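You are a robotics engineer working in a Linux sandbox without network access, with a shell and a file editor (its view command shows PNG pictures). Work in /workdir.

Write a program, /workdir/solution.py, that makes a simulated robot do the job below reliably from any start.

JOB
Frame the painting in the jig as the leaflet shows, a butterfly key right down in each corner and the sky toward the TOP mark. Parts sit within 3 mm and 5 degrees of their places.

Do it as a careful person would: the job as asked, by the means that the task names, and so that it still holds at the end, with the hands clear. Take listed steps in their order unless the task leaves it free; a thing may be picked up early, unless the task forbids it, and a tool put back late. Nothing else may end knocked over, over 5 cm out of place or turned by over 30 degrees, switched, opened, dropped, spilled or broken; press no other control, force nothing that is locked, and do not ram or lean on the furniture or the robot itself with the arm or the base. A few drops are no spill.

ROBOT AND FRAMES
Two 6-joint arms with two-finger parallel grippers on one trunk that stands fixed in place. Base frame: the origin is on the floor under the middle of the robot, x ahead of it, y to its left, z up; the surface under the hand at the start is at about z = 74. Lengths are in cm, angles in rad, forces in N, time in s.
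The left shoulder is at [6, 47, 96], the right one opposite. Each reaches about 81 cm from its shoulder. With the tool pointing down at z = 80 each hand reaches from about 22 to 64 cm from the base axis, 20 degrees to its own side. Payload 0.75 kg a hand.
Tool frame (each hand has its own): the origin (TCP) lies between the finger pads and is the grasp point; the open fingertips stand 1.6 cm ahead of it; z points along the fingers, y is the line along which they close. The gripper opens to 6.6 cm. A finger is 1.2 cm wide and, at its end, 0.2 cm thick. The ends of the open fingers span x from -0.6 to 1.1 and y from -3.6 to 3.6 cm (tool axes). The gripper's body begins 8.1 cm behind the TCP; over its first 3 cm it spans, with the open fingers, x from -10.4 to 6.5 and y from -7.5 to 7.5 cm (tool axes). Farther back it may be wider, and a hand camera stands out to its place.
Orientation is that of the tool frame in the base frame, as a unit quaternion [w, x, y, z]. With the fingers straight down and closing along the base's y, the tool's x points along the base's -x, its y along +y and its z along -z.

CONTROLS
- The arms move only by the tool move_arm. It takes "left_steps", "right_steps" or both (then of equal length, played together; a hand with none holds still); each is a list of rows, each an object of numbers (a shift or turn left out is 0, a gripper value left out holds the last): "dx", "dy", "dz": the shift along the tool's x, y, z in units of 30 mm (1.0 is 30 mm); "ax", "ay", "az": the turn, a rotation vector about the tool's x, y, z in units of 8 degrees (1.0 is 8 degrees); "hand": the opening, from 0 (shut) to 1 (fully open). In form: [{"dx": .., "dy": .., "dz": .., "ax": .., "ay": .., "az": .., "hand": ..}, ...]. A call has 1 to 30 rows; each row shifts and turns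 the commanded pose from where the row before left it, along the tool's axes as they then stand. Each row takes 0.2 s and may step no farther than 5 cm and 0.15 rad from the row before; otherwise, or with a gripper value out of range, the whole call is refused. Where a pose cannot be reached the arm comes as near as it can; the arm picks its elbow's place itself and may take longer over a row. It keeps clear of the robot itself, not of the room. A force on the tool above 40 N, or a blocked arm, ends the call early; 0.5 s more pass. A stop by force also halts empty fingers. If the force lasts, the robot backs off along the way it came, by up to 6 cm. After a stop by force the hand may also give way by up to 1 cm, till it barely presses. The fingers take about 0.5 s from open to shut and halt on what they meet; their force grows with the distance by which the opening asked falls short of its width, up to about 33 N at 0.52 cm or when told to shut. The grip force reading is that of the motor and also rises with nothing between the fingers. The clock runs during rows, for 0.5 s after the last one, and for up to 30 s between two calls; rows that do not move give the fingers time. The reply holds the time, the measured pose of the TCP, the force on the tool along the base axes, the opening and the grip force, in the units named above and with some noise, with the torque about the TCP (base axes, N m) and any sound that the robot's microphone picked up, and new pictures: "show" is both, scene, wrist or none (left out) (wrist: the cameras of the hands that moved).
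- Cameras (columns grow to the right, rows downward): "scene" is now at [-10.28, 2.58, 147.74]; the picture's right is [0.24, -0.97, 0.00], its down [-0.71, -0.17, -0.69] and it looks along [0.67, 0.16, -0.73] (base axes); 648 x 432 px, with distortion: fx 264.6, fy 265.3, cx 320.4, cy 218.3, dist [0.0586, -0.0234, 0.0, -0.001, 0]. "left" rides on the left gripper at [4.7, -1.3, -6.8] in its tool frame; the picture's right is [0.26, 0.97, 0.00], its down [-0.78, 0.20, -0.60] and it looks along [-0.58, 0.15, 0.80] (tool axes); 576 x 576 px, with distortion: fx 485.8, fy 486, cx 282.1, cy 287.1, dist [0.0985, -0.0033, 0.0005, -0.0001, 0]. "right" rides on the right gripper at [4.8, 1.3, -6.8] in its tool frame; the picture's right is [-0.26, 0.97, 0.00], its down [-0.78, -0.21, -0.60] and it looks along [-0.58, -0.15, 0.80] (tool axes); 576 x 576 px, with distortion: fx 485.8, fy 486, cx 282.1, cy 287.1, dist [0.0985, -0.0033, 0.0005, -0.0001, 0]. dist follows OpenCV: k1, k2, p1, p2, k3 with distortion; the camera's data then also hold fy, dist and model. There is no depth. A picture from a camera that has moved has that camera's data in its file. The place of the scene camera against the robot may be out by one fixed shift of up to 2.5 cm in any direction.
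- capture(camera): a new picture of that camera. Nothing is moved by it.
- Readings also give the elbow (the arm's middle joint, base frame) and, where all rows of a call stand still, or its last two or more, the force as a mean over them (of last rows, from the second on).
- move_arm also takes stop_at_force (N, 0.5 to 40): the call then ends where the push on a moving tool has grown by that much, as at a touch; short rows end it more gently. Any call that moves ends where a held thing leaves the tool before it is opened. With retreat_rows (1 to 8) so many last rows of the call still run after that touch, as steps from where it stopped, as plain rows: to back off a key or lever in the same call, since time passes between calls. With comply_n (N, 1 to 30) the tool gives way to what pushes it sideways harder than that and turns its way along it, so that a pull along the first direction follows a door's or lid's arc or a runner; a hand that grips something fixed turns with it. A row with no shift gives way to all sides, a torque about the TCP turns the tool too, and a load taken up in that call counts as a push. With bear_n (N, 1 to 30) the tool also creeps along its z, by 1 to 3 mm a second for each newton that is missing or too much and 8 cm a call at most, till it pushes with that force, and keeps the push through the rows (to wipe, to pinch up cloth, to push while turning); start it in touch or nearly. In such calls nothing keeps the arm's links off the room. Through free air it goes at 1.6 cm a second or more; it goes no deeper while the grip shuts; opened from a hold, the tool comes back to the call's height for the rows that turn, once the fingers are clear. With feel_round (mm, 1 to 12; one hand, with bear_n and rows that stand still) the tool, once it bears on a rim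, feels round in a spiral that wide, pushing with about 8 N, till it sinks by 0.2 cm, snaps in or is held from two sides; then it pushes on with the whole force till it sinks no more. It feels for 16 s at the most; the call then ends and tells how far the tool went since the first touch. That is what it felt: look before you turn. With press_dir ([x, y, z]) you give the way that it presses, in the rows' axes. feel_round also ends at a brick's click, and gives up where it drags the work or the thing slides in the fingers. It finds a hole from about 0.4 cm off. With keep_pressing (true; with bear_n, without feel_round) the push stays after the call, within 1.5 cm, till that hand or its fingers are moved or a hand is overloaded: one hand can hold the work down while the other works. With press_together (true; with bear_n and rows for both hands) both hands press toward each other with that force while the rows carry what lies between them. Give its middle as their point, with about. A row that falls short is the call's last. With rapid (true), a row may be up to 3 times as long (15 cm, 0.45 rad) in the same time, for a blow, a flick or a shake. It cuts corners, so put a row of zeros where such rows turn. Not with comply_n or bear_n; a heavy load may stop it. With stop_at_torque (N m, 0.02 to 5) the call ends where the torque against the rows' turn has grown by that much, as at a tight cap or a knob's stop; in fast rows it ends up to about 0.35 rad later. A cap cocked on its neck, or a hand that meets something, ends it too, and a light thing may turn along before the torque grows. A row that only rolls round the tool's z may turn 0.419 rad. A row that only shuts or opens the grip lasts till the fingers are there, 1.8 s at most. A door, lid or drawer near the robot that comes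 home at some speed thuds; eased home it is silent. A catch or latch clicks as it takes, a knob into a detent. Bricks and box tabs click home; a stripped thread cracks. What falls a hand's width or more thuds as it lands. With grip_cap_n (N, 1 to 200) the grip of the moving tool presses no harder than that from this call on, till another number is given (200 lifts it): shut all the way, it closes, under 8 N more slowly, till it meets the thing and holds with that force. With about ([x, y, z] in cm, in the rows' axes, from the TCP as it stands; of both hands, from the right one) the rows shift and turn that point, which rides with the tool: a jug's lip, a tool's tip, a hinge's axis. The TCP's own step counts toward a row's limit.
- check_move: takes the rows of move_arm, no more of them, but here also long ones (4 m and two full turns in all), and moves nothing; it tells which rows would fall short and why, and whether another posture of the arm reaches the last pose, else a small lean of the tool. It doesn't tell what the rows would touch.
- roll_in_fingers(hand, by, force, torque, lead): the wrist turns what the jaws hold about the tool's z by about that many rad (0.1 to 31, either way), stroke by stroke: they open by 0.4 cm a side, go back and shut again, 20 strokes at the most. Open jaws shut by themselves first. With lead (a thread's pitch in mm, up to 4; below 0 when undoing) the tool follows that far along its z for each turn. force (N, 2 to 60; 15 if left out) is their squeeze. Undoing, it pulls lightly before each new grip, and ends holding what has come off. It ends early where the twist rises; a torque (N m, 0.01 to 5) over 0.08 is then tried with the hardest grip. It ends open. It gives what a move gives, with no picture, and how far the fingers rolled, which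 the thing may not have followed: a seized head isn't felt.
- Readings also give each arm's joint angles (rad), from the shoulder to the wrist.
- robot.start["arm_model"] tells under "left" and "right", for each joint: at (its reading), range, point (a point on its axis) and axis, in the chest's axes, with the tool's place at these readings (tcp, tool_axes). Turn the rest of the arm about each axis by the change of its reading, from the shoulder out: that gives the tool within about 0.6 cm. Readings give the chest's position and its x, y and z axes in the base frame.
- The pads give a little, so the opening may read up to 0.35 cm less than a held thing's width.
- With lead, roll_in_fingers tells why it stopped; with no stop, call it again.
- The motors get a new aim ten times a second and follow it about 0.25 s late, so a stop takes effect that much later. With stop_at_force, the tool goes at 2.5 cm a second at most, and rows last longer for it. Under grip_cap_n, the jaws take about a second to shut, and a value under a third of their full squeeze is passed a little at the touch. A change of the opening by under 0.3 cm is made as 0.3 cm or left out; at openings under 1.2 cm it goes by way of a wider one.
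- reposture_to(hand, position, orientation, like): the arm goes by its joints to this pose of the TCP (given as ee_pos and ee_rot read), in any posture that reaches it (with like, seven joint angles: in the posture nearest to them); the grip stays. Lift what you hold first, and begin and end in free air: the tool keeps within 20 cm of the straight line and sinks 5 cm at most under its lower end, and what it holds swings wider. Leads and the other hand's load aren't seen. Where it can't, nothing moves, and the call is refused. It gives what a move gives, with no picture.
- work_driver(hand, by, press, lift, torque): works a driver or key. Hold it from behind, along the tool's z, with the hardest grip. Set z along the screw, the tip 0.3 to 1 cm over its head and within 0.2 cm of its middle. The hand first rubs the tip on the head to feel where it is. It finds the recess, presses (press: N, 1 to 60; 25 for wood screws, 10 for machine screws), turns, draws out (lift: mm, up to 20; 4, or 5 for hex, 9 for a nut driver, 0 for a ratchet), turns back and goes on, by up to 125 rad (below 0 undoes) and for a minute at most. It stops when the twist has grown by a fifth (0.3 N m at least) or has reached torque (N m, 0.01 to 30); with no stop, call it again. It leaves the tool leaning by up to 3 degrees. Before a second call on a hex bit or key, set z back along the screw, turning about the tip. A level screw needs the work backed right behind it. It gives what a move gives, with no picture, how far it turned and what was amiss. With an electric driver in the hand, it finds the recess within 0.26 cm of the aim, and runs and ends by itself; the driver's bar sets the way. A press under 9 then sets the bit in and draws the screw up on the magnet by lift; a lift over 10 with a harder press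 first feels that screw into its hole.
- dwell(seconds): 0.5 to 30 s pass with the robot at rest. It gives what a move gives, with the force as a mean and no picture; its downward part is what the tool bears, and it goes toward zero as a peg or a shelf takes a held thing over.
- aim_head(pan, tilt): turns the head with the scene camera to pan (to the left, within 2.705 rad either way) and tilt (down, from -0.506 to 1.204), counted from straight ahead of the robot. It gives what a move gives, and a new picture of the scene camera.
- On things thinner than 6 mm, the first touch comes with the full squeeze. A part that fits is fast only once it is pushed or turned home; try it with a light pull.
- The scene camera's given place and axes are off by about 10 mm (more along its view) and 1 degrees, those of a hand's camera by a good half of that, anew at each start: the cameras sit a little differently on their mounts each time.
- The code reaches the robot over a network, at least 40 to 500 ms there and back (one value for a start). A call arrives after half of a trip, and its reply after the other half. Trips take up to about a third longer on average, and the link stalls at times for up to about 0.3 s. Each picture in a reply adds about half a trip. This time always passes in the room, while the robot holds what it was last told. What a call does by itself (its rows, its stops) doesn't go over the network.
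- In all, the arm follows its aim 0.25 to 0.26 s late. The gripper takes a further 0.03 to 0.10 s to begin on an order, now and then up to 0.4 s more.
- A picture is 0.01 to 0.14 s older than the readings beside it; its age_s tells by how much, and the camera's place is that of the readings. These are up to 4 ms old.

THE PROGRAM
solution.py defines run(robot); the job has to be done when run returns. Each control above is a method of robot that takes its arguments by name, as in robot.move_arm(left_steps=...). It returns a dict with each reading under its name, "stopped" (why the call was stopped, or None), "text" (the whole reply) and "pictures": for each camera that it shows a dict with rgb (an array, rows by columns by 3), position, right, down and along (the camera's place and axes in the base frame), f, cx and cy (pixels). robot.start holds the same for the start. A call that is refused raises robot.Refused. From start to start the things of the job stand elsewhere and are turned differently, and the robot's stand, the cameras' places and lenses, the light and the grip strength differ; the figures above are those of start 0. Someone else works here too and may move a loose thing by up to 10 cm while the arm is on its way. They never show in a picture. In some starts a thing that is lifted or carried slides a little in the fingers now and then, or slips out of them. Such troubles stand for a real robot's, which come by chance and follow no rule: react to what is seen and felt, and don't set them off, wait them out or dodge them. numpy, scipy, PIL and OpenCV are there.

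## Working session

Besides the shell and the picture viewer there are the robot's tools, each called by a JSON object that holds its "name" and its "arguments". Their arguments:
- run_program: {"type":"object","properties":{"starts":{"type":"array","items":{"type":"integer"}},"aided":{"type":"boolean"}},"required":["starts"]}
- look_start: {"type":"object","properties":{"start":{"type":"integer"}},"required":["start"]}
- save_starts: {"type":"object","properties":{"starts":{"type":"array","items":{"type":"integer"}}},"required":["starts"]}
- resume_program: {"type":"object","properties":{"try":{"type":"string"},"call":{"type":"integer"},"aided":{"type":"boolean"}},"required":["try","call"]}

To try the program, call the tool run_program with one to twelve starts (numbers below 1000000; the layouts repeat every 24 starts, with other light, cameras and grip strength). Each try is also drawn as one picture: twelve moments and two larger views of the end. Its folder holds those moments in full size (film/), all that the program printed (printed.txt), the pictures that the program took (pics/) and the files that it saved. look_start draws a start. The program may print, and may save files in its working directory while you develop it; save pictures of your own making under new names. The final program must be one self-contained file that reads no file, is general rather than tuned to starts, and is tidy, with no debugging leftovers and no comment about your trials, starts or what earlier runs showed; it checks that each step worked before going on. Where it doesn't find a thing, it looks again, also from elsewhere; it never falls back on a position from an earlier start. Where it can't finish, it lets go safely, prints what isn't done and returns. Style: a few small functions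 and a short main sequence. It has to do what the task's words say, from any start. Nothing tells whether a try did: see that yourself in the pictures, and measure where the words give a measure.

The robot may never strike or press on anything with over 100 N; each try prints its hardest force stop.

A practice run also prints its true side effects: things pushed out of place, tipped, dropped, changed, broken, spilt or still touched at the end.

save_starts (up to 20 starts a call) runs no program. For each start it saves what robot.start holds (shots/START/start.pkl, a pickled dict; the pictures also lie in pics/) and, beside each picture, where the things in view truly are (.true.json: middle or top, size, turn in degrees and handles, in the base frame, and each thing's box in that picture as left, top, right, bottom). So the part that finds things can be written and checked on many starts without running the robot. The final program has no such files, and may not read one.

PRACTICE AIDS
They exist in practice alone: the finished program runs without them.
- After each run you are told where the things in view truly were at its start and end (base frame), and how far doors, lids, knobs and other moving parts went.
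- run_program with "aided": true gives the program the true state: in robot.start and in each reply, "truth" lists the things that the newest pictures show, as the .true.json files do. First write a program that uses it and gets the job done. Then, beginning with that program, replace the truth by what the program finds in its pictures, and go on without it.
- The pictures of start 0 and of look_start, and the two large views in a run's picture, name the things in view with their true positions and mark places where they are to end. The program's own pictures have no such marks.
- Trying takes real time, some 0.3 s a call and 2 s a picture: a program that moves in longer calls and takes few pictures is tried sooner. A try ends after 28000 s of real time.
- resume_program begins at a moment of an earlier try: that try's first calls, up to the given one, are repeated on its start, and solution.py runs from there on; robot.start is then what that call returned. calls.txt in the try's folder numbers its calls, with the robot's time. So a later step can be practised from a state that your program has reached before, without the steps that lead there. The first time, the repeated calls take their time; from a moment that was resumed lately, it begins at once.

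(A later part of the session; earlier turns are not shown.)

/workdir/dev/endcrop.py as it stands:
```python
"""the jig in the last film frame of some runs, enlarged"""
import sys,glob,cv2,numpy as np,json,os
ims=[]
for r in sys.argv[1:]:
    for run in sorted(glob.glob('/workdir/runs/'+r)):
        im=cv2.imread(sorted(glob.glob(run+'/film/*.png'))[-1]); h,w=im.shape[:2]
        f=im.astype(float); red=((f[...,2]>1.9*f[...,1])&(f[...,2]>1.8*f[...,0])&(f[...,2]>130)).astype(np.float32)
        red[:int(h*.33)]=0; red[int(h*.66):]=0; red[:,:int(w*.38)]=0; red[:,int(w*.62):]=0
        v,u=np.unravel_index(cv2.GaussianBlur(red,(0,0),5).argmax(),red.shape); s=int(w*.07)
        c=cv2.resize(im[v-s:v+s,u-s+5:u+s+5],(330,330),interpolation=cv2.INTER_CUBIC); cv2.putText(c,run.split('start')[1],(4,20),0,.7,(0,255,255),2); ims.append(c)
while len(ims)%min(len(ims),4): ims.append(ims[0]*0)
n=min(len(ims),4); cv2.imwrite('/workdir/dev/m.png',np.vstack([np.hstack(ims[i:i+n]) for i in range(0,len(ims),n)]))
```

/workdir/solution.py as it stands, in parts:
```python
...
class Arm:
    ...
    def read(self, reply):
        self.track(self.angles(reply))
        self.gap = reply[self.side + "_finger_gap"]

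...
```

{"name": "run_program", "arguments": {"starts": [204,205,206,207,208,209,210,211,212,213,214,215]}}

```text
start 204: the program ran to its end; ended at 1272 s after 557 calls; force stops 0; side effects: none; picture: runs/052_start204/film.png
truly, at the start (base frame, cm): walnut rail middle [30.1, 24.8, 74.9], turned 8.0 degrees; butterfly key middle [57.7, -1.5, 74.8], turned 54.0 degrees; walnut rail middle [29.5, 35.1, 74.9], turned 14.0 degrees; butterfly key middle [48.6, -18.4, 74.8], turned -109.0 degrees; walnut rail middle [36.3, 47.4, 74.9], turned 5.0 degrees; butterfly key middle [52.7, -6.9, 74.8], turned 71.0 degrees; walnut rail middle [49.0, 31.3, 74.9], turned -124.0 degrees; butterfly key middle [51.7, -26.0, 74.8], turned 60.0 degrees; barn panel middle [32.5, -25.0, 75.0], turned -44.0 degrees; spruce panel middle [34.6, -12.6, 75.0], turned -102.0 degrees; floor slat middle [30.7, 54.3, 74.7], turned -1.0 degrees; carrier end middle [46.0, 60.5, 81.5], turned -180.0 degrees; floor slat middle [30.7, 60.9, 74.7], turned 1.0 degrees; floor slat middle [30.7, 67.5, 74.7], turned 0.0 degrees; soccer ball middle [68.8, 47.4, 84.2], turned -95.0 degrees; bit holder middle [26.7, 75.5, 74.8], turned 0.0 degrees
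truly, at the end (base frame, cm): walnut rail middle [47.2, 8.0, 76.1], turned 90.0 degrees; butterfly key middle [32.7, 15.6, 76.6], turned 46.0 degrees; walnut rail middle [40.3, 15.0, 76.1], turned -180.0 degrees; butterfly key middle [47.9, 15.6, 76.6], turned -46.0 degrees; walnut rail middle [40.3, 1.0, 76.1], turned 0.0 degrees; butterfly key middle [47.9, 0.4, 76.6], turned 46.0 degrees; walnut rail middle [33.4, 8.0, 76.1], turned -90.0 degrees; butterfly key middle [32.7, 0.4, 76.6], turned -47.0 degrees; barn panel middle [40.3, 11.1, 77.0], turned -90.0 degrees; spruce panel middle [40.3, 5.0, 77.0], turned -90.0 degrees; floor slat middle [30.7, 54.3, 74.7], turned -1.0 degrees; floor slat middle [30.7, 60.9, 74.7], turned 1.0 degrees; carrier end middle [46.0, 60.5, 81.5], turned -180.0 degrees; floor slat middle [30.7, 67.5, 74.7], turned 0.0 degrees; bit holder middle [26.7, 75.5, 74.8], turned 0.0 degrees
At the bottom left key: the right hand cannot reach there

start 205: the program ran to its end; ended at 1055 s after 487 calls; force stops 0; side effects: none; picture: runs/052_start205/film.png
truly, at the start (base frame, cm): walnut rail middle [38.0, 14.4, 74.9], turned 5.0 degrees; butterfly key middle [54.5, -17.6, 74.8], turned -126.0 degrees; walnut rail middle [38.2, 23.8, 74.9], turned 16.0 degrees; butterfly key middle [63.6, -20.4, 74.8], turned -22.0 degrees; walnut rail middle [36.3, 35.4, 74.9], turned -2.0 degrees; butterfly key middle [61.4, -27.0, 74.8], turned -21.0 degrees; walnut rail middle [54.9, 25.0, 74.9], turned -71.0 degrees; butterfly key middle [55.0, -32.4, 74.8], turned 28.0 degrees; barn panel middle [45.6, -34.5, 75.0], turned 110.0 degrees; spruce panel middle [33.8, -16.1, 75.0], turned -163.0 degrees; floor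 slat middle [40.7, 44.3, 74.7], turned -1.0 degrees; floor slat middle [40.7, 50.9, 74.7], turned 1.0 degrees; carrier end middle [56.0, 50.5, 81.5], turned -180.0 degrees; floor slat middle [40.7, 57.5, 74.7], turned 0.0 degrees; soccer ball middle [74.3, 44.9, 84.2], turned -118.0 degrees
truly, at the end (base frame, cm): walnut rail middle [50.2, 5.0, 76.1], turned 180.0 degrees; butterfly key middle [57.8, -9.4, 76.6], turned -134.0 degrees; walnut rail middle [57.2, -1.9, 76.1], turned 90.0 degrees; butterfly key middle [57.8, 5.7, 76.6], turned -44.0 degrees; walnut rail middle [50.2, -8.8, 76.1], turned 0.0 degrees; butterfly key middle [42.6, 5.7, 76.6], turned 45.0 degrees; walnut rail middle [43.2, -1.9, 76.1], turned -90.0 degrees; butterfly key middle [42.6, -9.4, 76.6], turned -45.0 degrees; barn panel middle [50.2, 1.2, 77.0], turned -90.0 degrees; spruce panel middle [50.2, -4.9, 77.0], turned -90.0 degrees; floor slat middle [40.7, 50.9, 74.7], turned 1.0 degrees; floor slat middle [40.7, 44.3, 74.7], turned -1.0 degrees; floor slat middle [40.7, 57.5, 74.7], turned 0.0 degrees; bit holder middle [36.7, 65.5, 74.8], turned 0.0 degrees; handle key middle [38.1, 74.2, 77.3], turned 0.0 degrees; carrier end middle [56.0, 50.5, 81.5], turned -180.0 degrees

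start 206: the program ran to its end; ended at 1466 s after 668 calls; force stops 0; side effects: none; picture: runs/052_start206/film.png
truly, at the start (base frame, cm): walnut rail middle [35.5, 19.2, 74.9], turned 141.0 degrees; butterfly key middle [66.0, -14.8, 74.8], turned 116.0 degrees; walnut rail middle [41.4, 37.1, 74.9], turned 3.0 degrees; butterfly key middle [64.1, -20.9, 74.8], turned 80.0 degrees; walnut rail middle [41.7, 30.5, 74.9], turned -1.0 degrees; butterfly key middle [56.5, -19.0, 74.8], turned 151.0 degrees; walnut rail middle [56.0, 16.7, 74.9], turned -142.0 degrees; butterfly key middle [76.5, -36.4, 74.8], turned -33.0 degrees; barn panel middle [49.0, -31.9, 75.0], turned -100.0 degrees; spruce panel middle [41.0, -21.6, 75.0], turned -69.0 degrees; floor slat middle [40.7, 44.3, 74.7], turned -1.0 degrees; floor slat middle [40.7, 50.9, 74.7], turned 1.0 degrees; carrier end middle [56.0, 50.5, 81.5], turned -180.0 degrees; floor slat middle [40.7, 57.5, 74.7], turned 0.0 degrees; soccer ball middle [78.5, 43.6, 84.2], turned -136.0 degrees; bit holder middle [36.7, 65.5, 74.8], turned 0.0 degrees
truly, at the end (base frame, cm): walnut rail middle [43.2, -2.1, 76.1], turned -90.0 degrees; butterfly key middle [42.6, -9.6, 76.6], turned -44.0 degrees; walnut rail middle [50.2, 4.9, 76.1], turned -180.0 degrees; butterfly key middle [57.8, 5.5, 76.6], turned 135.0 degrees; walnut rail middle [57.1, -2.0, 76.1], turned 90.0 degrees; butterfly key middle [57.8, -9.6, 76.6], turned -134.0 degrees; walnut rail middle [50.2, -9.0, 76.1], turned 0.0 degrees; butterfly key middle [42.6, 5.5, 76.6], turned 45.0 degrees; barn panel middle [50.2, 0.9, 77.0], turned -90.0 degrees; spruce panel middle [50.2, -5.0, 77.0], turned -90.0 degrees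; floor slat middle [40.7, 50.9, 74.7], turned 1.0 degrees; floor slat middle [40.7, 44.3, 74.7], turned -1.0 degrees; floor slat middle [40.7, 57.5, 74.7], turned 0.0 degrees; bit holder middle [36.7, 65.5, 74.8], turned 0.0 degrees; handle key middle [38.1, 74.2, 77.3], turned 0.0 degrees; carrier end middle [56.0, 50.5, 81.5], turned -180.0 degrees
truly, parts that move: third grey pliers jaw turns from 0 (shut) to 28 (open) degrees: 14.9 at the start, 14.9 to 14.9 on the way, 14.9 at the end
At the top rail: the rail is not where it was
At the bottom left key: the key is not where it was
At the bottom left key: the right hand cannot reach there
At the bottom left key: the key slipped out

start 207: the program ran to its end; ended at 1081 s after 471 calls; force stops 0; side effects: none; picture: runs/052_start207/film.png
truly, at the start (base frame, cm): walnut rail middle [33.8, 18.5, 74.9], turned -1.0 degrees; butterfly key middle [54.1, -15.0, 74.8], turned 127.0 degrees; walnut rail middle [34.4, 26.9, 74.9], turned -9.0 degrees; butterfly key middle [51.8, -22.9, 74.8], turned 166.0 degrees; walnut rail middle [42.7, 35.0, 74.9], turned -179.0 degrees; butterfly key middle [60.1, -25.6, 74.8], turned 66.0 degrees; walnut rail middle [35.6, 42.8, 74.9], turned -4.0 degrees; butterfly key middle [65.8, -23.9, 74.8], turned 168.0 degrees; barn panel middle [37.0, -27.1, 75.0], turned 49.0 degrees; spruce panel middle [38.4, -14.4, 75.0], turned -94.0 degrees; carrier end middle [51.0, 55.5, 81.5], turned -180.0 degrees; floor slat middle [35.7, 49.3, 74.7], turned -1.0 degrees; soccer ball middle [65.9, 51.0, 84.2], turned -112.0 degrees; floor slat middle [35.7, 55.9, 74.7], turned 1.0 degrees; floor slat middle [35.7, 62.5, 74.7], turned 0.0 degrees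; blue bench tray middle [69.4, 46.8, 75.1], turned -98.0 degrees
truly, at the end (base frame, cm): walnut rail middle [38.3, 3.1, 76.1], turned -90.0 degrees; butterfly key middle [37.6, -4.5, 76.6], turned 132.0 degrees; walnut rail middle [52.2, 3.0, 76.1], turned 90.0 degrees; butterfly key middle [52.9, 10.6, 76.6], turned -47.0 degrees; walnut rail middle [45.3, 10.0, 76.1], turned 180.0 degrees; butterfly key middle [52.8, -4.6, 76.6], turned 44.0 degrees; walnut rail middle [45.2, -3.9, 76.1], turned -1.0 degrees; butterfly key middle [37.7, 10.7, 76.6], turned -136.0 degrees; barn panel middle [45.3, 6.2, 77.0], turned -90.0 degrees; spruce panel middle [45.2, 0.1, 77.0], turned -90.0 degrees; floor slat middle [35.7, 49.3, 74.7], turned -1.0 degrees; floor slat middle [35.7, 55.9, 74.7], turned 1.0 degrees; floor slat middle [35.7, 62.5, 74.7], turned 0.0 degrees; carrier end middle [51.0, 55.5, 81.5], turned -180.0 degrees; bit holder middle [31.7, 70.5, 74.8], turned 0.0 degrees; handle key middle [33.1, 79.2, 77.3], turned 0.0 degrees

start 208: the program ran to its end; ended at 1129 s after 500 calls; force stops 0; side effects: none; picture: runs/052_start208/film.png
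truly, at the start (base frame, cm): walnut rail middle [28.0, -0.4, 74.9], turned 110.0 degrees; butterfly key middle [52.0, -18.8, 74.8], turned -58.0 degrees; walnut rail middle [39.6, 18.0, 74.9], turned 12.0 degrees; butterfly key middle [58.5, -26.0, 74.8], turned -66.0 degrees; walnut rail middle [36.6, 32.5, 74.9], turned -174.0 degrees; butterfly key middle [53.8, -29.6, 74.8], turned -68.0 degrees; walnut rail middle [56.7, 24.6, 74.9], turned -102.0 degrees; butterfly key middle [54.6, -36.2, 74.8], turned 172.0 degrees; barn panel middle [32.4, -31.5, 75.0], turned 82.0 degrees; spruce panel middle [35.3, -20.2, 75.0], turned 108.0 degrees; carrier end middle [51.0, 50.5, 81.5], turned -180.0 degrees; floor slat middle [35.7, 44.3, 74.7], turned -1.0 degrees; floor slat middle [35.7, 50.9, 74.7], turned 1.0 degrees; floor slat middle [35.7, 57.5, 74.7], turned 0.0 degrees; soccer ball middle [77.9, 29.4, 84.2], turned -94.0 degrees; blue bench tray middle [74.8, 31.1, 75.1], turned -88.0 degrees
truly, at the end (base frame, cm): walnut rail middle [52.1, -2.0, 76.1], turned 90.0 degrees; butterfly key middle [52.8, 5.6, 76.6], turned -44.0 degrees; walnut rail middle [45.2, 5.0, 76.1], turned -180.0 degrees; butterfly key middle [37.6, 5.6, 76.6], turned 45.0 degrees; walnut rail middle [38.2, -2.0, 76.1], turned -90.0 degrees; butterfly key middle [37.5, -9.6, 76.6], turned -48.0 degrees; walnut rail middle [45.1, -9.0, 76.1], turned 0.0 degrees; butterfly key middle [52.7, -9.6, 76.6], turned -134.0 degrees; barn panel middle [45.2, 1.1, 77.0], turned -90.0 degrees; spruce panel middle [45.1, -5.0, 77.0], turned -90.0 degrees; floor slat middle [35.7, 50.9, 74.7], turned 1.0 degrees; floor slat middle [35.7, 44.3, 74.7], turned -1.0 degrees; floor slat middle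 [35.7, 57.5, 74.7], turned 0.0 degrees; bit holder middle [31.7, 65.5, 74.8], turned 0.0 degrees; carrier end middle [51.0, 50.5, 81.5], turned -180.0 degrees; handle key middle [33.1, 74.2, 77.3], turned 0.0 degrees
truly, parts that move: third grey pliers jaw turns from 0 (shut) to 28 (open) degrees: 13.8 at the start, 13.8 to 13.8 on the way, 13.8 at the end
At the right rail: the rail is not where it was

start 209: the program ran to its end; ended at 1265 s after 548 calls; force stops 0; side effects: none; picture: runs/052_start209/film.png
truly, at the start (base frame, cm): walnut rail middle [33.0, 20.0, 74.9], turned -7.0 degrees; butterfly key middle [51.1, -11.5, 74.8], turned -134.0 degrees; walnut rail middle [36.5, 27.7, 74.9], turned 0.0 degrees; butterfly key middle [56.8, -17.1, 74.8], turned -103.0 degrees; walnut rail middle [44.9, 38.9, 74.9], turned -4.0 degrees; butterfly key middle [50.3, -18.1, 74.8], turned 110.0 degrees; walnut rail middle [53.9, 23.9, 74.9], turned 86.0 degrees; butterfly key middle [68.1, -29.9, 74.8], turned 154.0 degrees; barn panel middle [50.9, -27.6, 75.0], turned 107.0 degrees; spruce panel middle [37.5, -14.9, 75.0], turned -83.0 degrees; floor slat middle [35.7, 49.3, 74.7], turned -1.0 degrees; carrier end middle [51.0, 55.5, 81.5], turned -180.0 degrees; floor slat middle [35.7, 55.9, 74.7], turned 1.0 degrees; floor slat middle [35.7, 62.5, 74.7], turned 0.0 degrees; soccer ball middle [72.6, 45.0, 84.2], turned -131.0 degrees; blue bench tray middle [74.6, 40.1, 75.1], turned -118.0 degrees
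truly, at the end (base frame, cm): walnut rail middle [45.1, 10.0, 76.1], turned -180.0 degrees; butterfly key middle [52.7, 10.6, 76.6], turned -45.0 degrees; walnut rail middle [52.1, 3.1, 76.1], turned 91.0 degrees; butterfly key middle [37.6, -4.6, 76.6], turned 134.0 degrees; walnut rail middle [45.2, -4.0, 76.1], turned 0.0 degrees; butterfly key middle [52.8, -4.6, 76.6], turned 47.0 degrees; walnut rail middle [38.2, 3.1, 76.1], turned -90.0 degrees; butterfly key middle [37.5, 10.7, 76.6], turned -135.0 degrees; barn panel middle [45.1, 6.1, 77.0], turned -90.0 degrees; spruce panel middle [45.2, 0.0, 77.0], turned -90.0 degrees; floor slat middle [35.7, 49.3, 74.7], turned -1.0 degrees; floor slat middle [35.7, 55.9, 74.7], turned 1.0 degrees; floor slat middle [35.7, 62.5, 74.7], turned 0.0 degrees; carrier end middle [51.0, 55.5, 81.5], turned -180.0 degrees; bit holder middle [31.7, 70.5, 74.8], turned 0.0 degrees; handle key middle [33.1, 79.2, 77.3], turned 0.0 degrees

start 210: the program ran to its end; ended at 1534 s after 711 calls; force stops 0; side effects: none; picture: runs/052_start210/film.png
truly, at the start (base frame, cm): walnut rail middle [33.3, -2.8, 74.9], turned -90.0 degrees; butterfly key middle [67.5, -11.0, 74.8], turned 88.0 degrees; walnut rail middle [50.6, 25.1, 74.9], turned -151.0 degrees; butterfly key middle [47.2, -19.1, 74.8], turned 78.0 degrees; walnut rail middle [43.5, 38.3, 74.9], turned 0.0 degrees; butterfly key middle [41.2, -38.4, 74.8], turned -139.0 degrees; walnut rail middle [58.0, 13.7, 74.9], turned 173.0 degrees; butterfly key middle [59.5, -38.7, 74.8], turned -27.0 degrees; barn panel middle [52.3, -28.2, 75.0], turned 90.0 degrees; spruce panel middle [35.0, -18.4, 75.0], turned 92.0 degrees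; floor slat middle [40.7, 44.3, 74.7], turned -1.0 degrees; floor slat middle [40.7, 50.9, 74.7], turned 1.0 degrees; carrier end middle [56.0, 50.5, 81.5], turned -180.0 degrees
truly, at the end (base frame, cm): walnut rail middle [43.3, -2.1, 76.1], turned -90.0 degrees; butterfly key middle [42.7, 5.5, 76.6], turned 45.0 degrees; walnut rail middle [57.1, -2.0, 76.1], turned 90.0 degrees; butterfly key middle [57.9, 5.5, 76.6], turned 134.0 degrees; walnut rail middle [50.2, -9.0, 76.1], turned 0.0 degrees; butterfly key middle [42.6, -9.6, 76.6], turned -45.0 degrees; walnut rail middle [50.3, 4.9, 76.1], turned -180.0 degrees; butterfly key middle [57.7, -9.6, 76.6], turned -134.0 degrees; barn panel middle [50.2, 1.0, 77.0], turned -90.0 degrees; spruce panel middle [50.1, -5.0, 77.0], turned -90.0 degrees; floor slat middle [40.7, 50.9, 74.7], turned 1.0 degrees; floor slat middle [40.7, 44.3, 74.7], turned -1.0 degrees; floor slat middle [40.7, 57.5, 74.7], turned 0.0 degrees; bit holder middle [36.7, 65.5, 74.8], turned 0.0 degrees; handle key middle [38.1, 74.2, 77.3], turned 0.0 degrees; carrier end middle [56.0, 50.5, 81.5], turned -180.0 degrees
truly, parts that move: third grey pliers jaw turns from 0 (shut) to 28 (open) degrees: 13.1 at the start, 13.1 to 13.1 on the way, 13.1 at the end
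At the top right key: the right hand cannot reach there
At the bottom left key: the right hand cannot reach there
At the bottom left key: the right hand cannot reach there

start 211: the program ran to its end; ended at 1234 s after 491 calls; force stops 0; side effects: none; picture: runs/052_start211/film.png
truly, at the start (base frame, cm): walnut rail middle [34.7, -0.3, 74.9], turned -93.0 degrees; butterfly key middle [63.6, -16.8, 74.8], turned 103.0 degrees; walnut rail middle [37.0, 21.6, 74.9], turned 5.0 degrees; butterfly key middle [61.3, -25.8, 74.8], turned -78.0 degrees; walnut rail middle [40.2, 33.9, 74.9], turned -169.0 degrees; butterfly key middle [53.6, -32.6, 74.8], turned -63.0 degrees; walnut rail middle [57.9, 21.6, 74.9], turned -90.0 degrees; butterfly key middle [68.4, -28.1, 74.8], turned 106.0 degrees; barn panel middle [38.7, -35.9, 75.0], turned 59.0 degrees; spruce panel middle [42.2, -22.7, 75.0], turned 178.0 degrees; floor slat middle [40.7, 44.3, 74.7], turned -1.0 degrees; floor slat middle [40.7, 50.9, 74.7], turned 1.0 degrees; carrier end middle [56.0, 50.5, 81.5], turned -180.0 degrees; floor slat middle [40.7, 57.5, 74.7], turned 0.0 degrees; soccer ball middle [77.6, 33.1, 84.2], turned -104.0 degrees; blue bench tray middle [74.5, 35.2, 75.1], turned -97.0 degrees
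truly, at the end (base frame, cm): walnut rail middle [43.2, -1.9, 76.1], turned -90.0 degrees; butterfly key middle [42.6, 5.6, 76.6], turned -136.0 degrees; walnut rail middle [57.1, -2.0, 76.1], turned 90.0 degrees; butterfly key middle [57.7, 5.6, 76.6], turned 135.0 degrees; walnut rail middle [50.2, 4.9, 76.1], turned 180.0 degrees; butterfly key middle [57.8, -9.6, 76.6], turned -136.0 degrees; walnut rail middle [50.2, -8.9, 76.1], turned 0.0 degrees; butterfly key middle [42.6, -9.5, 76.6], turned 137.0 degrees; barn panel middle [50.2, 1.1, 77.0], turned -90.0 degrees; spruce panel middle [50.2, -4.9, 77.0], turned -90.0 degrees; floor slat middle [40.7, 50.9, 74.7], turned 1.0 degrees; floor slat middle [40.7, 44.3, 74.7], turned -1.0 degrees; floor slat middle [40.7, 57.5, 74.7], turned 0.0 degrees; bit holder middle [36.7, 65.5, 74.8], turned 0.0 degrees; handle key middle [38.1, 74.2, 77.3], turned 0.0 degrees; carrier end middle [56.0, 50.5, 81.5], turned -180.0 degrees
truly, parts that move: third grey pliers jaw turns from 0 (shut) to 28 (open) degrees: 13.1 at the start, 13.1 to 13.1 on the way, 13.1 at the end

start 212: the program ran to its end; ended at 1535 s after 677 calls; force stops 0; side effects: none; picture: runs/052_start212/film.png
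truly, at the start (base frame, cm): walnut rail middle [42.4, 13.6, 74.9], turned -3.0 degrees; butterfly key middle [52.6, -17.4, 74.8], turned 116.0 degrees; walnut rail middle [40.6, 25.8, 74.9], turned 39.0 degrees; butterfly key middle [68.5, -15.7, 74.8], turned -135.0 degrees; walnut rail middle [40.2, 38.0, 74.9], turned 178.0 degrees; butterfly key middle [68.5, -20.9, 74.8], turned -15.0 degrees; walnut rail middle [56.9, 26.7, 74.9], turned -90.0 degrees; butterfly key middle [73.9, -38.7, 74.8], turned 134.0 degrees; barn panel middle [35.3, -35.4, 75.0], turned -111.0 degrees; spruce panel middle [43.4, -21.0, 75.0], turned 116.0 degrees; floor slat middle [40.7, 44.3, 74.7], turned -1.0 degrees; floor slat middle [40.7, 50.9, 74.7], turned 1.0 degrees
truly, at the end (base frame, cm): walnut rail middle [43.2, -1.9, 76.1], turned -90.0 degrees; butterfly key middle [57.7, -9.6, 76.6], turned 43.0 degrees; walnut rail middle [57.1, -2.0, 76.1], turned 90.0 degrees; butterfly key middle [42.6, 5.7, 76.6], turned 44.0 degrees; walnut rail middle [50.1, -8.9, 76.1], turned -1.0 degrees; butterfly key middle [42.5, -9.5, 76.6], turned -47.0 degrees; walnut rail middle [50.2, 5.0, 76.1], turned 180.0 degrees; butterfly key middle [57.8, 5.6, 76.6], turned 134.0 degrees; barn panel middle [50.2, 1.0, 77.0], turned -90.0 degrees; spruce panel middle [50.2, -4.9, 77.0], turned -90.0 degrees; floor slat middle [40.7, 50.9, 74.7], turned 1.0 degrees; floor slat middle [40.7, 44.3, 74.7], turned -1.0 degrees; floor slat middle [40.7, 57.5, 74.7], turned 0.0 degrees; bit holder middle [36.7, 65.5, 74.8], turned 0.0 degrees; handle key middle [38.1, 74.2, 77.3], turned 0.0 degrees; carrier end middle [56.0, 50.5, 81.5], turned -180.0 degrees
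At the right rail: the rail slipped out
At the right rail: the rail slipped out
At the bottom right key: the key slipped out
At the barn panel: the barn panel slipped out
At the spruce panel: the spruce panel slipped out

start 213: the program ran to its end; ended at 1416 s after 660 calls; force stops 0; side effects: none; picture: runs/052_start213/film.png
truly, at the start (base frame, cm): walnut rail middle [47.1, 14.6, 74.9], turned -6.0 degrees; butterfly key middle [53.6, -19.6, 74.8], turned 80.0 degrees; walnut rail middle [39.5, 26.7, 74.9], turned -14.0 degrees; butterfly key middle [57.4, -22.1, 74.8], turned 133.0 degrees; walnut rail middle [42.0, 36.1, 74.9], turned -4.0 degrees; butterfly key middle [50.5, -25.1, 74.8], turned -62.0 degrees; walnut rail middle [60.1, 29.9, 74.9], turned -112.0 degrees; butterfly key middle [73.7, -33.7, 74.8], turned -122.0 degrees; barn panel middle [35.0, -33.5, 75.0], turned 136.0 degrees; spruce panel middle [37.9, -16.6, 75.0], turned -118.0 degrees; floor slat middle [40.7, 44.3, 74.7], turned -1.0 degrees; floor slat middle [40.7, 50.9, 74.7], turned 1.0 degrees; carrier end middle [56.0, 50.5, 81.5], turned -180.0 degrees
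truly, at the end (base frame, cm): walnut rail middle [43.3, -1.9, 76.1], turned -90.0 degrees; butterfly key middle [57.8, -9.5, 76.6], turned 44.0 degrees; walnut rail middle [57.2, -1.9, 76.1], turned 90.0 degrees; butterfly key middle [42.7, 5.7, 76.6], turned -136.0 degrees; walnut rail middle [50.3, 5.0, 76.1], turned -180.0 degrees; butterfly key middle [57.9, 5.7, 76.6], turned 135.0 degrees; walnut rail middle [50.2, -8.9, 76.1], turned 0.0 degrees; butterfly key middle [42.6, -9.5, 76.6], turned 133.0 degrees; barn panel middle [50.3, 1.2, 77.0], turned -90.0 degrees; spruce panel middle [50.2, -4.9, 77.0], turned -90.0 degrees; floor slat middle [40.7, 50.9, 74.7], turned 1.0 degrees; floor slat middle [40.7, 44.3, 74.7], turned -1.0 degrees; floor slat middle [40.7, 57.5, 74.7], turned 0.0 degrees; bit holder middle [36.7, 65.5, 74.8], turned 0.0 degrees; handle key middle [38.1, 74.2, 77.3], turned 0.0 degrees; carrier end middle [56.0, 50.5, 81.5], turned -180.0 degrees
At the left rail: the rail is not where it was
At the top left key: the left hand cannot reach there
At the top left key: the key does not go in

start 214: the program ran to its end; ended at 1085 s after 446 calls; force stops 0; side effects: none; picture: runs/052_start214/film.png
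truly, at the start (base frame, cm): walnut rail middle [59.3, 28.1, 74.9], turned -92.0 degrees; butterfly key middle [56.7, -17.8, 74.8], turned 80.0 degrees; walnut rail middle [34.1, 19.4, 74.9], turned -31.0 degrees; butterfly key middle [54.2, -26.4, 74.8], turned 142.0 degrees; walnut rail middle [33.1, 32.3, 74.9], turned 8.0 degrees; butterfly key middle [45.2, -23.6, 74.8], turned 177.0 degrees; walnut rail middle [50.2, 22.0, 74.9], turned -97.0 degrees; butterfly key middle [48.8, -39.9, 74.8], turned -104.0 degrees; barn panel middle [64.1, -31.7, 75.0], turned -179.0 degrees; spruce panel middle [37.1, -22.0, 75.0], turned -4.0 degrees; floor slat middle [35.7, 44.3, 74.7], turned -1.0 degrees; carrier end middle [51.0, 50.5, 81.5], turned -180.0 degrees; floor slat middle [35.7, 50.9, 74.7], turned 1.0 degrees; floor slat middle [35.7, 57.5, 74.7], turned 0.0 degrees; soccer ball middle [74.0, 43.0, 84.2], turned -128.0 degrees
truly, at the end (base frame, cm): walnut rail middle [45.1, -9.0, 76.1], turned 0.0 degrees; butterfly key middle [37.6, -9.6, 76.6], turned -47.0 degrees; walnut rail middle [52.1, -2.0, 76.1], turned 90.0 degrees; butterfly key middle [52.8, 5.5, 76.6], turned -45.0 degrees; walnut rail middle [45.2, 5.0, 76.1], turned 180.0 degrees; butterfly key middle [52.7, -9.6, 76.6], turned 43.0 degrees; walnut rail middle [38.2, -2.0, 76.1], turned -90.0 degrees; butterfly key middle [37.6, 5.6, 76.6], turned -136.0 degrees; barn panel middle [45.1, 0.9, 77.0], turned -90.0 degrees; spruce panel middle [45.1, -5.0, 77.0], turned -90.0 degrees; floor slat middle [35.7, 50.9, 74.7], turned 1.0 degrees; floor slat middle [35.7, 44.3, 74.7], turned -1.0 degrees; floor slat middle [35.7, 57.5, 74.7], turned 0.0 degrees; bit holder middle [31.7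, 65.5, 74.8], turned 0.0 degrees; carrier end middle [51.0, 50.5, 81.5], turned -180.0 degrees; handle key middle [33.1, 74.2, 77.3], turned 0.0 degrees

start 215: the program ran to its end; ended at 2353 s after 1037 calls; force stops 0; side effects: none; picture: runs/052_start215/film.png
truly, at the start (base frame, cm): walnut rail middle [43.1, 14.4, 74.9], turned 172.0 degrees; butterfly key middle [65.1, -19.2, 74.8], turned -92.0 degrees; walnut rail middle [49.7, 22.5, 74.9], turned -5.0 degrees; butterfly key middle [69.2, -24.4, 74.8], turned 152.0 degrees; walnut rail middle [46.0, 30.6, 74.9], turned 1.0 degrees; butterfly key middle [63.9, -34.6, 74.8], turned -36.0 degrees; walnut rail middle [66.9, 25.1, 74.9], turned -91.0 degrees; butterfly key middle [57.4, -30.8, 74.8], turned 87.0 degrees; barn panel middle [39.6, -29.5, 75.0], turned -27.0 degrees; spruce panel middle [37.7, -5.9, 75.0], turned 171.0 degrees; floor slat middle [45.7, 44.3, 74.7], turned -1.0 degrees; floor slat middle [45.7, 50.9, 74.7], turned 1.0 degrees; carrier end middle [61.0, 50.5, 81.5], turned -180.0 degrees; floor slat middle [45.7, 57.5, 74.7], turned 0.0 degrees; bit holder middle [41.7, 65.5, 74.8], turned 0.0 degrees
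truly, at the end (base frame, cm): walnut rail middle [62.1, -2.0, 76.1], turned 90.0 degrees; butterfly key middle [62.7, -9.6, 76.6], turned 44.0 degrees; walnut rail middle [48.2, -1.9, 76.1], turned -90.0 degrees; butterfly key middle [47.6, -9.5, 76.6], turned 133.0 degrees; walnut rail middle [55.2, 5.0, 76.1], turned 180.0 degrees; butterfly key middle [47.6, 5.7, 76.6], turned -138.0 degrees; walnut rail middle [55.1, -8.9, 76.1], turned 0.0 degrees; butterfly key middle [62.8, 5.6, 76.6], turned 134.0 degrees; barn panel middle [55.1, 1.0, 77.0], turned -90.0 degrees; spruce panel middle [55.2, -5.0, 77.0], turned -91.0 degrees; floor slat middle [45.7, 50.9, 74.7], turned 1.0 degrees; floor slat middle [45.7, 44.3, 74.7], turned -1.0 degrees; floor slat middle [45.7, 57.5, 74.7], turned 0.0 degrees; bit holder middle [41.7, 65.5, 74.8], turned 0.0 degrees; handle key middle [43.1, 74.2, 77.3], turned 0.0 degrees; carrier end middle [61.0, 50.5, 81.5], turned -180.0 degrees
At the right rail: the rail slipped out
At the top right key: the right hand cannot reach there
At the top right key: the right hand cannot reach there
At the top right key: the key slipped out
At the top left key: the grip on the key failed
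At the top left key: the left hand cannot reach there
At the bottom left key: the right hand cannot reach there
At the barn panel: the barn panel slipped out
```

```bash
cd /workdir && python3 dev/endcrop.py '052_start20[4-9]' '052_start21[0-5]' 2>&1 | tail -3; grep -h "Not done\|Done\|done" runs/052_start*/printed.txt | sort | uniq -c; cp solution.py /tmp/solution_052.py; cp -r src /tmp/src_052
```

```text
(no output)
```

View /workdir/dev/m.png

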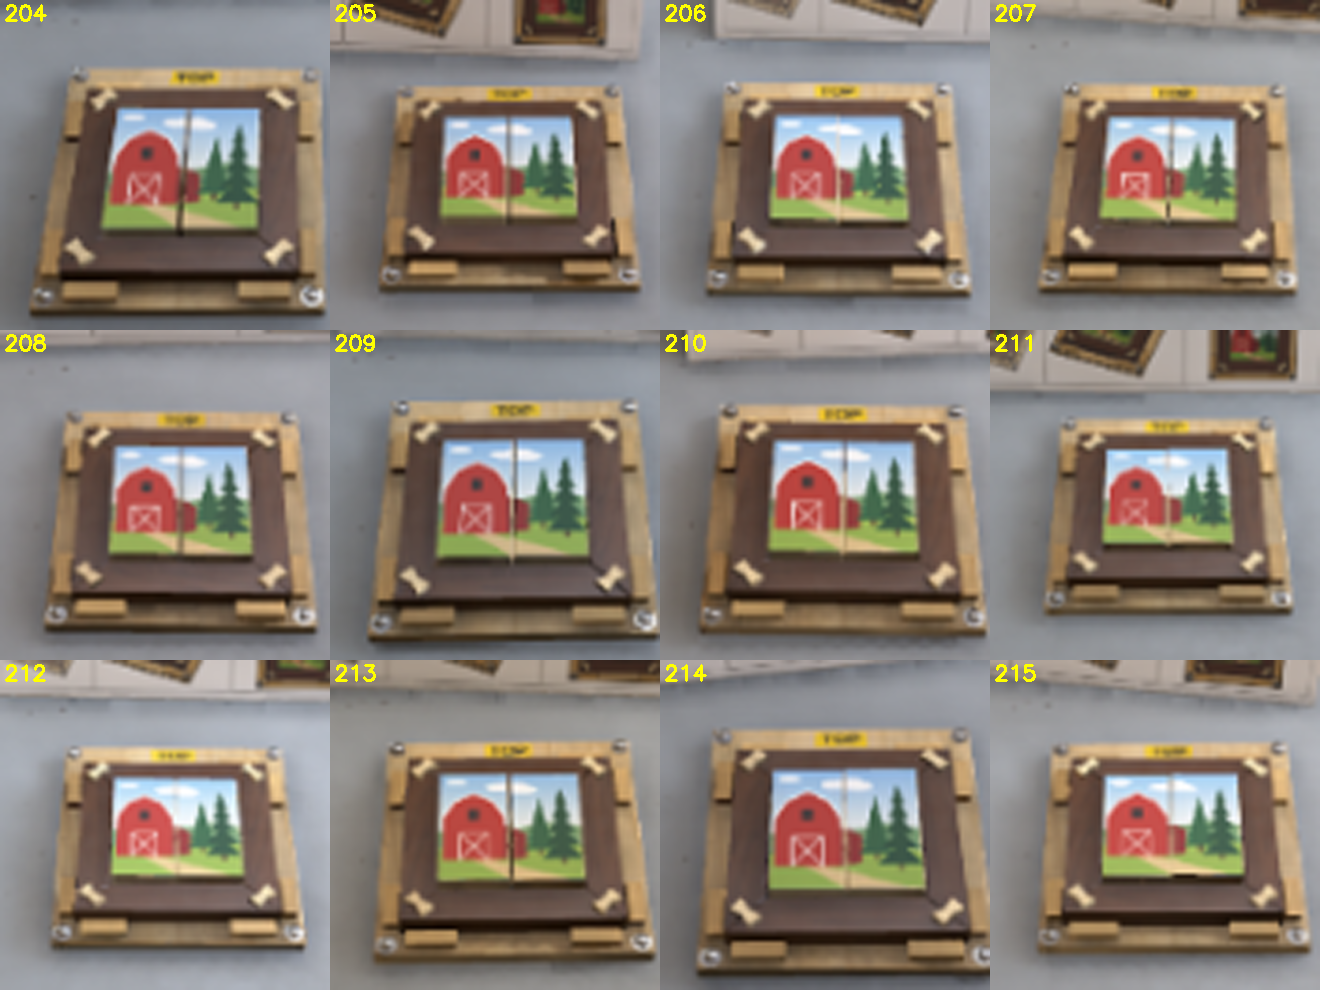

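```bash
cd /workdir && cmp solution.py /tmp/solution_052.py && grep -n -i "start [0-9]\|trial\|run [0-9]\|earlier\|debug\|todo\|xxx\|hack\|truth\|aided" solution.py; echo ---; grep -n "print(" solution.py; echo ---; grep -n "^import\|^from" solution.py; echo ---; python3 -m pyflakes solution.py 2>&1 | head; echo ---; python3 - <<'E'
import ast,re
src=open('solution.py').read()
t=ast.parse(src)
names=[n.name for n in ast.walk(t) if isinstance(n,(ast.FunctionDef,ast.ClassDef))]
print('unused:',[n for n in names if len(re.findall(r'\b'+n+r'\b',src))<2 and not n.startswith('__')])
consts=[x.id for n in t.body if isinstance(n,ast.Assign) for tg in n.targets for x in ast.walk(tg) if isinstance(x,ast.Name)]
print('unused consts:',[n for n in consts if len(re.findall(r'\b'+n+r'\b',src))<2])
L=sorted(((n.end_lineno-n.lineno+1,n.name) for n in ast.walk(t) if isinstance(n,ast.FunctionDef)),reverse=True)
print(len(L),L[:10])
E
echo ---; cat src/z_main.py; ls runs/052_start204
```

```text
---
2398:        print(f"The {place.name} may not sit quite right.")
2438:    print(f"At the {bench.unfilled()[0].name}: {trouble}")
2454:            print("On withdrawing:", trouble)
2471:        print("Not done:", ", ".join(place.name for place in bench.unfilled()))
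---
5:import copy
6:import itertools
7:from collections import Counter, namedtuple
9:import cv2
10:import numpy as np
11:from numpy.linalg import inv, norm
12:from scipy.spatial import ConvexHull
13:from scipy.spatial.transform import Rotation
---
python3.13: No module named pyflakes
---
unused: []
unused consts: []
238 [(38, 'coarse_guesses'), (30, 'spot'), (29, 'rail_shape'), (26, 'align'), (25, 'seat_flat'), (24, 'push_rail'), (22, 'key_guesses'), (22, 'best_match'), (21, 'send'), (21, 'polish')]
---
# ---------------------------------------------------------------- the job

def nearly_home(bench, part, place):
    """Whether a part lies so near to a place that a push may do."""
    beside, above = misfit(bench, part, place)
    return (part.kind is place.kind and part.doubt <= SEEN
            and beside < 0.45 and above < (1.25 if part.kind is KEYS else 0.75))


def bring(bench, place):
    """Put a part down at its place, by way of the table if need be. Tells the arm and the part."""
    for _ in range(6):
        seek_fallen(bench)
        for part in bench.loose:
            there = not part.on_table() and nearly_home(bench, part, place)
            if there and not (part.misfits and plan(bench, [part], place)):
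                return bench.arms[0], part
        part, arm, grip, way = next_leg(bench, place)
        pick(bench, arm, part, grip)
        put(bench, arm, way)
        if way.name == place.name:
            return arm, part
    raise Trouble(f"the {place.kind.name} cannot be handed on")


def seat(bench, arm, part, place):
    """See to it that a part sits right at its place, and note it as fitted."""
    if not (seat_key if part.kind is KEYS else seat_flat)(bench, arm, part, place):
        part.misfits += 1
        if part.misfits < 3 or not nearly_home(bench, part, place):
            raise Trouble(f"the {place.name} does not sit right")
        print(f"The {place.name} may not sit quite right.")
    bench.loose.remove(part)
    bench.fitted[place.name] = part
    if bench.rigid():
        bench.square_up()


def review(bench, places):
    """Seat some parts anew, for they may have been knocked."""
    for place in places:
        bench.loose.append(bench.fitted.pop(place.name))
        seat(bench, bench.arms[0], bench.loose[-1], place)


def empty_hands(bench):
    """Leave both hands empty and clear of things. Tells whether a part had to be set aside."""
    holding = False
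    for arm in bench.arms:
        if arm.held and arm.slipped:
            bench.lose(let_go(bench, arm))
        elif arm.tool()[2, 3] < TABLE + 6.3:
            rise(arm)
        if arm.held:
            put(bench, arm, set_aside(bench, arm))
            holding = True
    return holding


def fill_next(bench):
    """Clear up after any trouble, then fill the first place that is empty."""
    if empty_hands(bench):
        review(bench, bench.unkeyed())
    place = bench.unfilled()[0]
    seat(bench, *bring(bench, place), place)
    if not bench.unfilled():
        review(bench, [other for other in PICTURE if other is not place])


def note_trouble(bench, trouble):
    """Count a setback. What was lost and not found may be in the way, or be needed now, so it is sought again."""
    print(f"At the {bench.unfilled()[0].name}: {trouble}")
    bench.setbacks[bench.unfilled()[0].name] += 1
    bench.square_up()
    if isinstance(trouble, DeadEnd) or any(arm.held and not arm.slipped for arm in bench.arms):
        bench.fallen, bench.unfound = bench.fallen + bench.unfound, []


def withdraw(bench):
    """Put down whatever is held, and park both arms."""
    for _ in range(3):
        try:
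            empty_hands(bench)
            for arm in bench.arms:
                route(bench, arm, park_pose(arm))
            return
        except (Trouble, ValueError) as trouble:
            print("On withdrawing:", trouble)


def run(robot):
    """Fill the places in the leaflet's order, taking setbacks in stride up to a point."""
    bench, patience, ready = Bench(robot), 24, False
    while bench.unfilled() and patience > 0:
        try:
            if not ready:
                get_bearings(bench)
                ready = True
            fill_next(bench)
        except (Trouble, ValueError) as trouble:
            note_trouble(bench, trouble)
            patience -= 9 if isinstance(trouble, DeadEnd) else 1
    withdraw(bench)
    if bench.unfilled():
        print("Not done:", ", ".join(place.name for place in bench.unfilled()))
calls.txt
film
film.png
pics
printed.txt
solution.py
```

```bash
cd /workdir && python3 - <<'E'
import numpy as np
# true end middles as reported: rails (4), keys (4), barn, spruce
E={
204:[(47.2,8.0),(40.3,15.0),(40.3,1.0),(33.4,8.0),(32.7,15.6),(47.9,15.6),(47.9,0.4),(32.7,0.4),(40.3,11.1),(40.3,5.0)],
205:[(50.2,5.0),(57.2,-1.9),(50.2,-8.8),(43.2,-1.9),(57.8,-9.4),(57.8,5.7),(42.6,5.7),(42.6,-9.4),(50.2,1.2),(50.2,-4.9)],
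206:[(43.2,-2.1),(50.2,4.9),(57.1,-2.0),(50.2,-9.0),(42.6,-9.6),(57.8,5.5),(57.8,-9.6),(42.6,5.5),(50.2,0.9),(50.2,-5.0)],
207:[(38.3,3.1),(52.2,3.0),(45.3,10.0),(45.2,-3.9),(37.6,-4.5),(52.9,10.6),(52.8,-4.6),(37.7,10.7),(45.3,6.2),(45.2,0.1)],
208:[(52.1,-2.0),(45.2,5.0),(38.2,-2.0),(45.1,-9.0),(52.8,5.6),(37.6,5.6),(37.5,-9.6),(52.7,-9.6),(45.2,1.1),(45.1,-5.0)],
209:[(45.1,10.0),(52.1,3.1),(45.2,-4.0),(38.2,3.1),(52.7,10.6),(37.6,-4.6),(52.8,-4.6),(37.5,10.7),(45.1,6.1),(45.2,0.0)],
210:[(43.3,-2.1),(57.1,-2.0),(50.2,-9.0),(50.3,4.9),(42.7,5.5),(57.9,5.5),(42.6,-9.6),(57.7,-9.6),(50.2,1.0),(50.1,-5.0)],
211:[(43.2,-1.9),(57.1,-2.0),(50.2,4.9),(50.2,-8.9),(42.6,5.6),(57.7,5.6),(57.8,-9.6),(42.6,-9.5),(50.2,1.1),(50.2,-4.9)],
212:[(43.2,-1.9),(57.1,-2.0),(50.1,-8.9),(50.2,5.0),(57.7,-9.6),(42.6,5.7),(42.5,-9.5),(57.8,5.6),(50.2,1.0),(50.2,-4.9)],
213:[(43.3,-1.9),(57.2,-1.9),(50.3,5.0),(50.2,-8.9),(57.8,-9.5),(42.7,5.7),(57.9,5.7),(42.6,-9.5),(50.3,1.2),(50.2,-4.9)],
214:[(45.1,-9.0),(52.1,-2.0),(45.2,5.0),(38.2,-2.0),(37.6,-9.6),(52.8,5.5),(52.7,-9.6),(37.6,5.6),(45.1,0.9),(45.1,-5.0)],
215:[(62.1,-2.0),(48.2,-1.9),(55.2,5.0),(55.1,-8.9),(62.7,-9.6),(47.6,-9.5),(47.6,5.7),(62.8,5.6),(55.1,1.0),(55.2,-5.0)]}
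P=np.array([(6.9,0),(-6.9,0),(0,6.9),(0,-6.9),(7.55,7.55),(7.55,-7.55),(-7.55,7.55),(-7.55,-7.55),(0,3),(0,-3)])
for s,v in E.items():
    v=np.array(v); c=np.round((v.mean(0)-(0.2,-2))/5)*5+(0.2,-2)
    d=np.linalg.norm((v-c)[:,None]-P[None],axis=2)
    print(s,c,'worst mm',round(10*d.min(1).max(),1),'all places used',len(set(d.argmin(1)))==10)
E
for s in 204 205 206 207 208 209 210 211 212 213 214 215; do echo "$s: $(grep -c . runs/052_start$s/printed.txt) lines, slips $(grep -c 'slipped out' runs/052_start$s/printed.txt)"; done
```

```text
204 [40.2  8. ] worst mm 1.6 all places used True
205 [50.2 -2. ] worst mm 2.0 all places used True
206 [50.2 -2. ] worst mm 1.4 all places used True
207 [45.2  3. ] worst mm 2.2 all places used True
208 [45.2 -2. ] worst mm 1.6 all places used True
209 [45.2  3. ] worst mm 2.1 all places used True
210 [50.2 -2. ] worst mm 1.6 all places used True
211 [50.2 -2. ] worst mm 1.4 all places used True
212 [50.2 -2. ] worst mm 1.6 all places used True
213 [50.2 -2. ] worst mm 2.2 all places used True
214 [45.2 -2. ] worst mm 1.4 all places used True
215 [55.2 -2. ] worst mm 1.6 all places used True
204: 1 lines, slips 0
205: 0 lines, slips 0
206: 4 lines, slips 1
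207: 0 lines, slips 0
208: 1 lines, slips 0
209: 0 lines, slips 0
210: 3 lines, slips 0
211: 0 lines, slips 0
212: 5 lines, slips 5
213: 3 lines, slips 0
214: 0 lines, slips 0
215: 8 lines, slips 3
```

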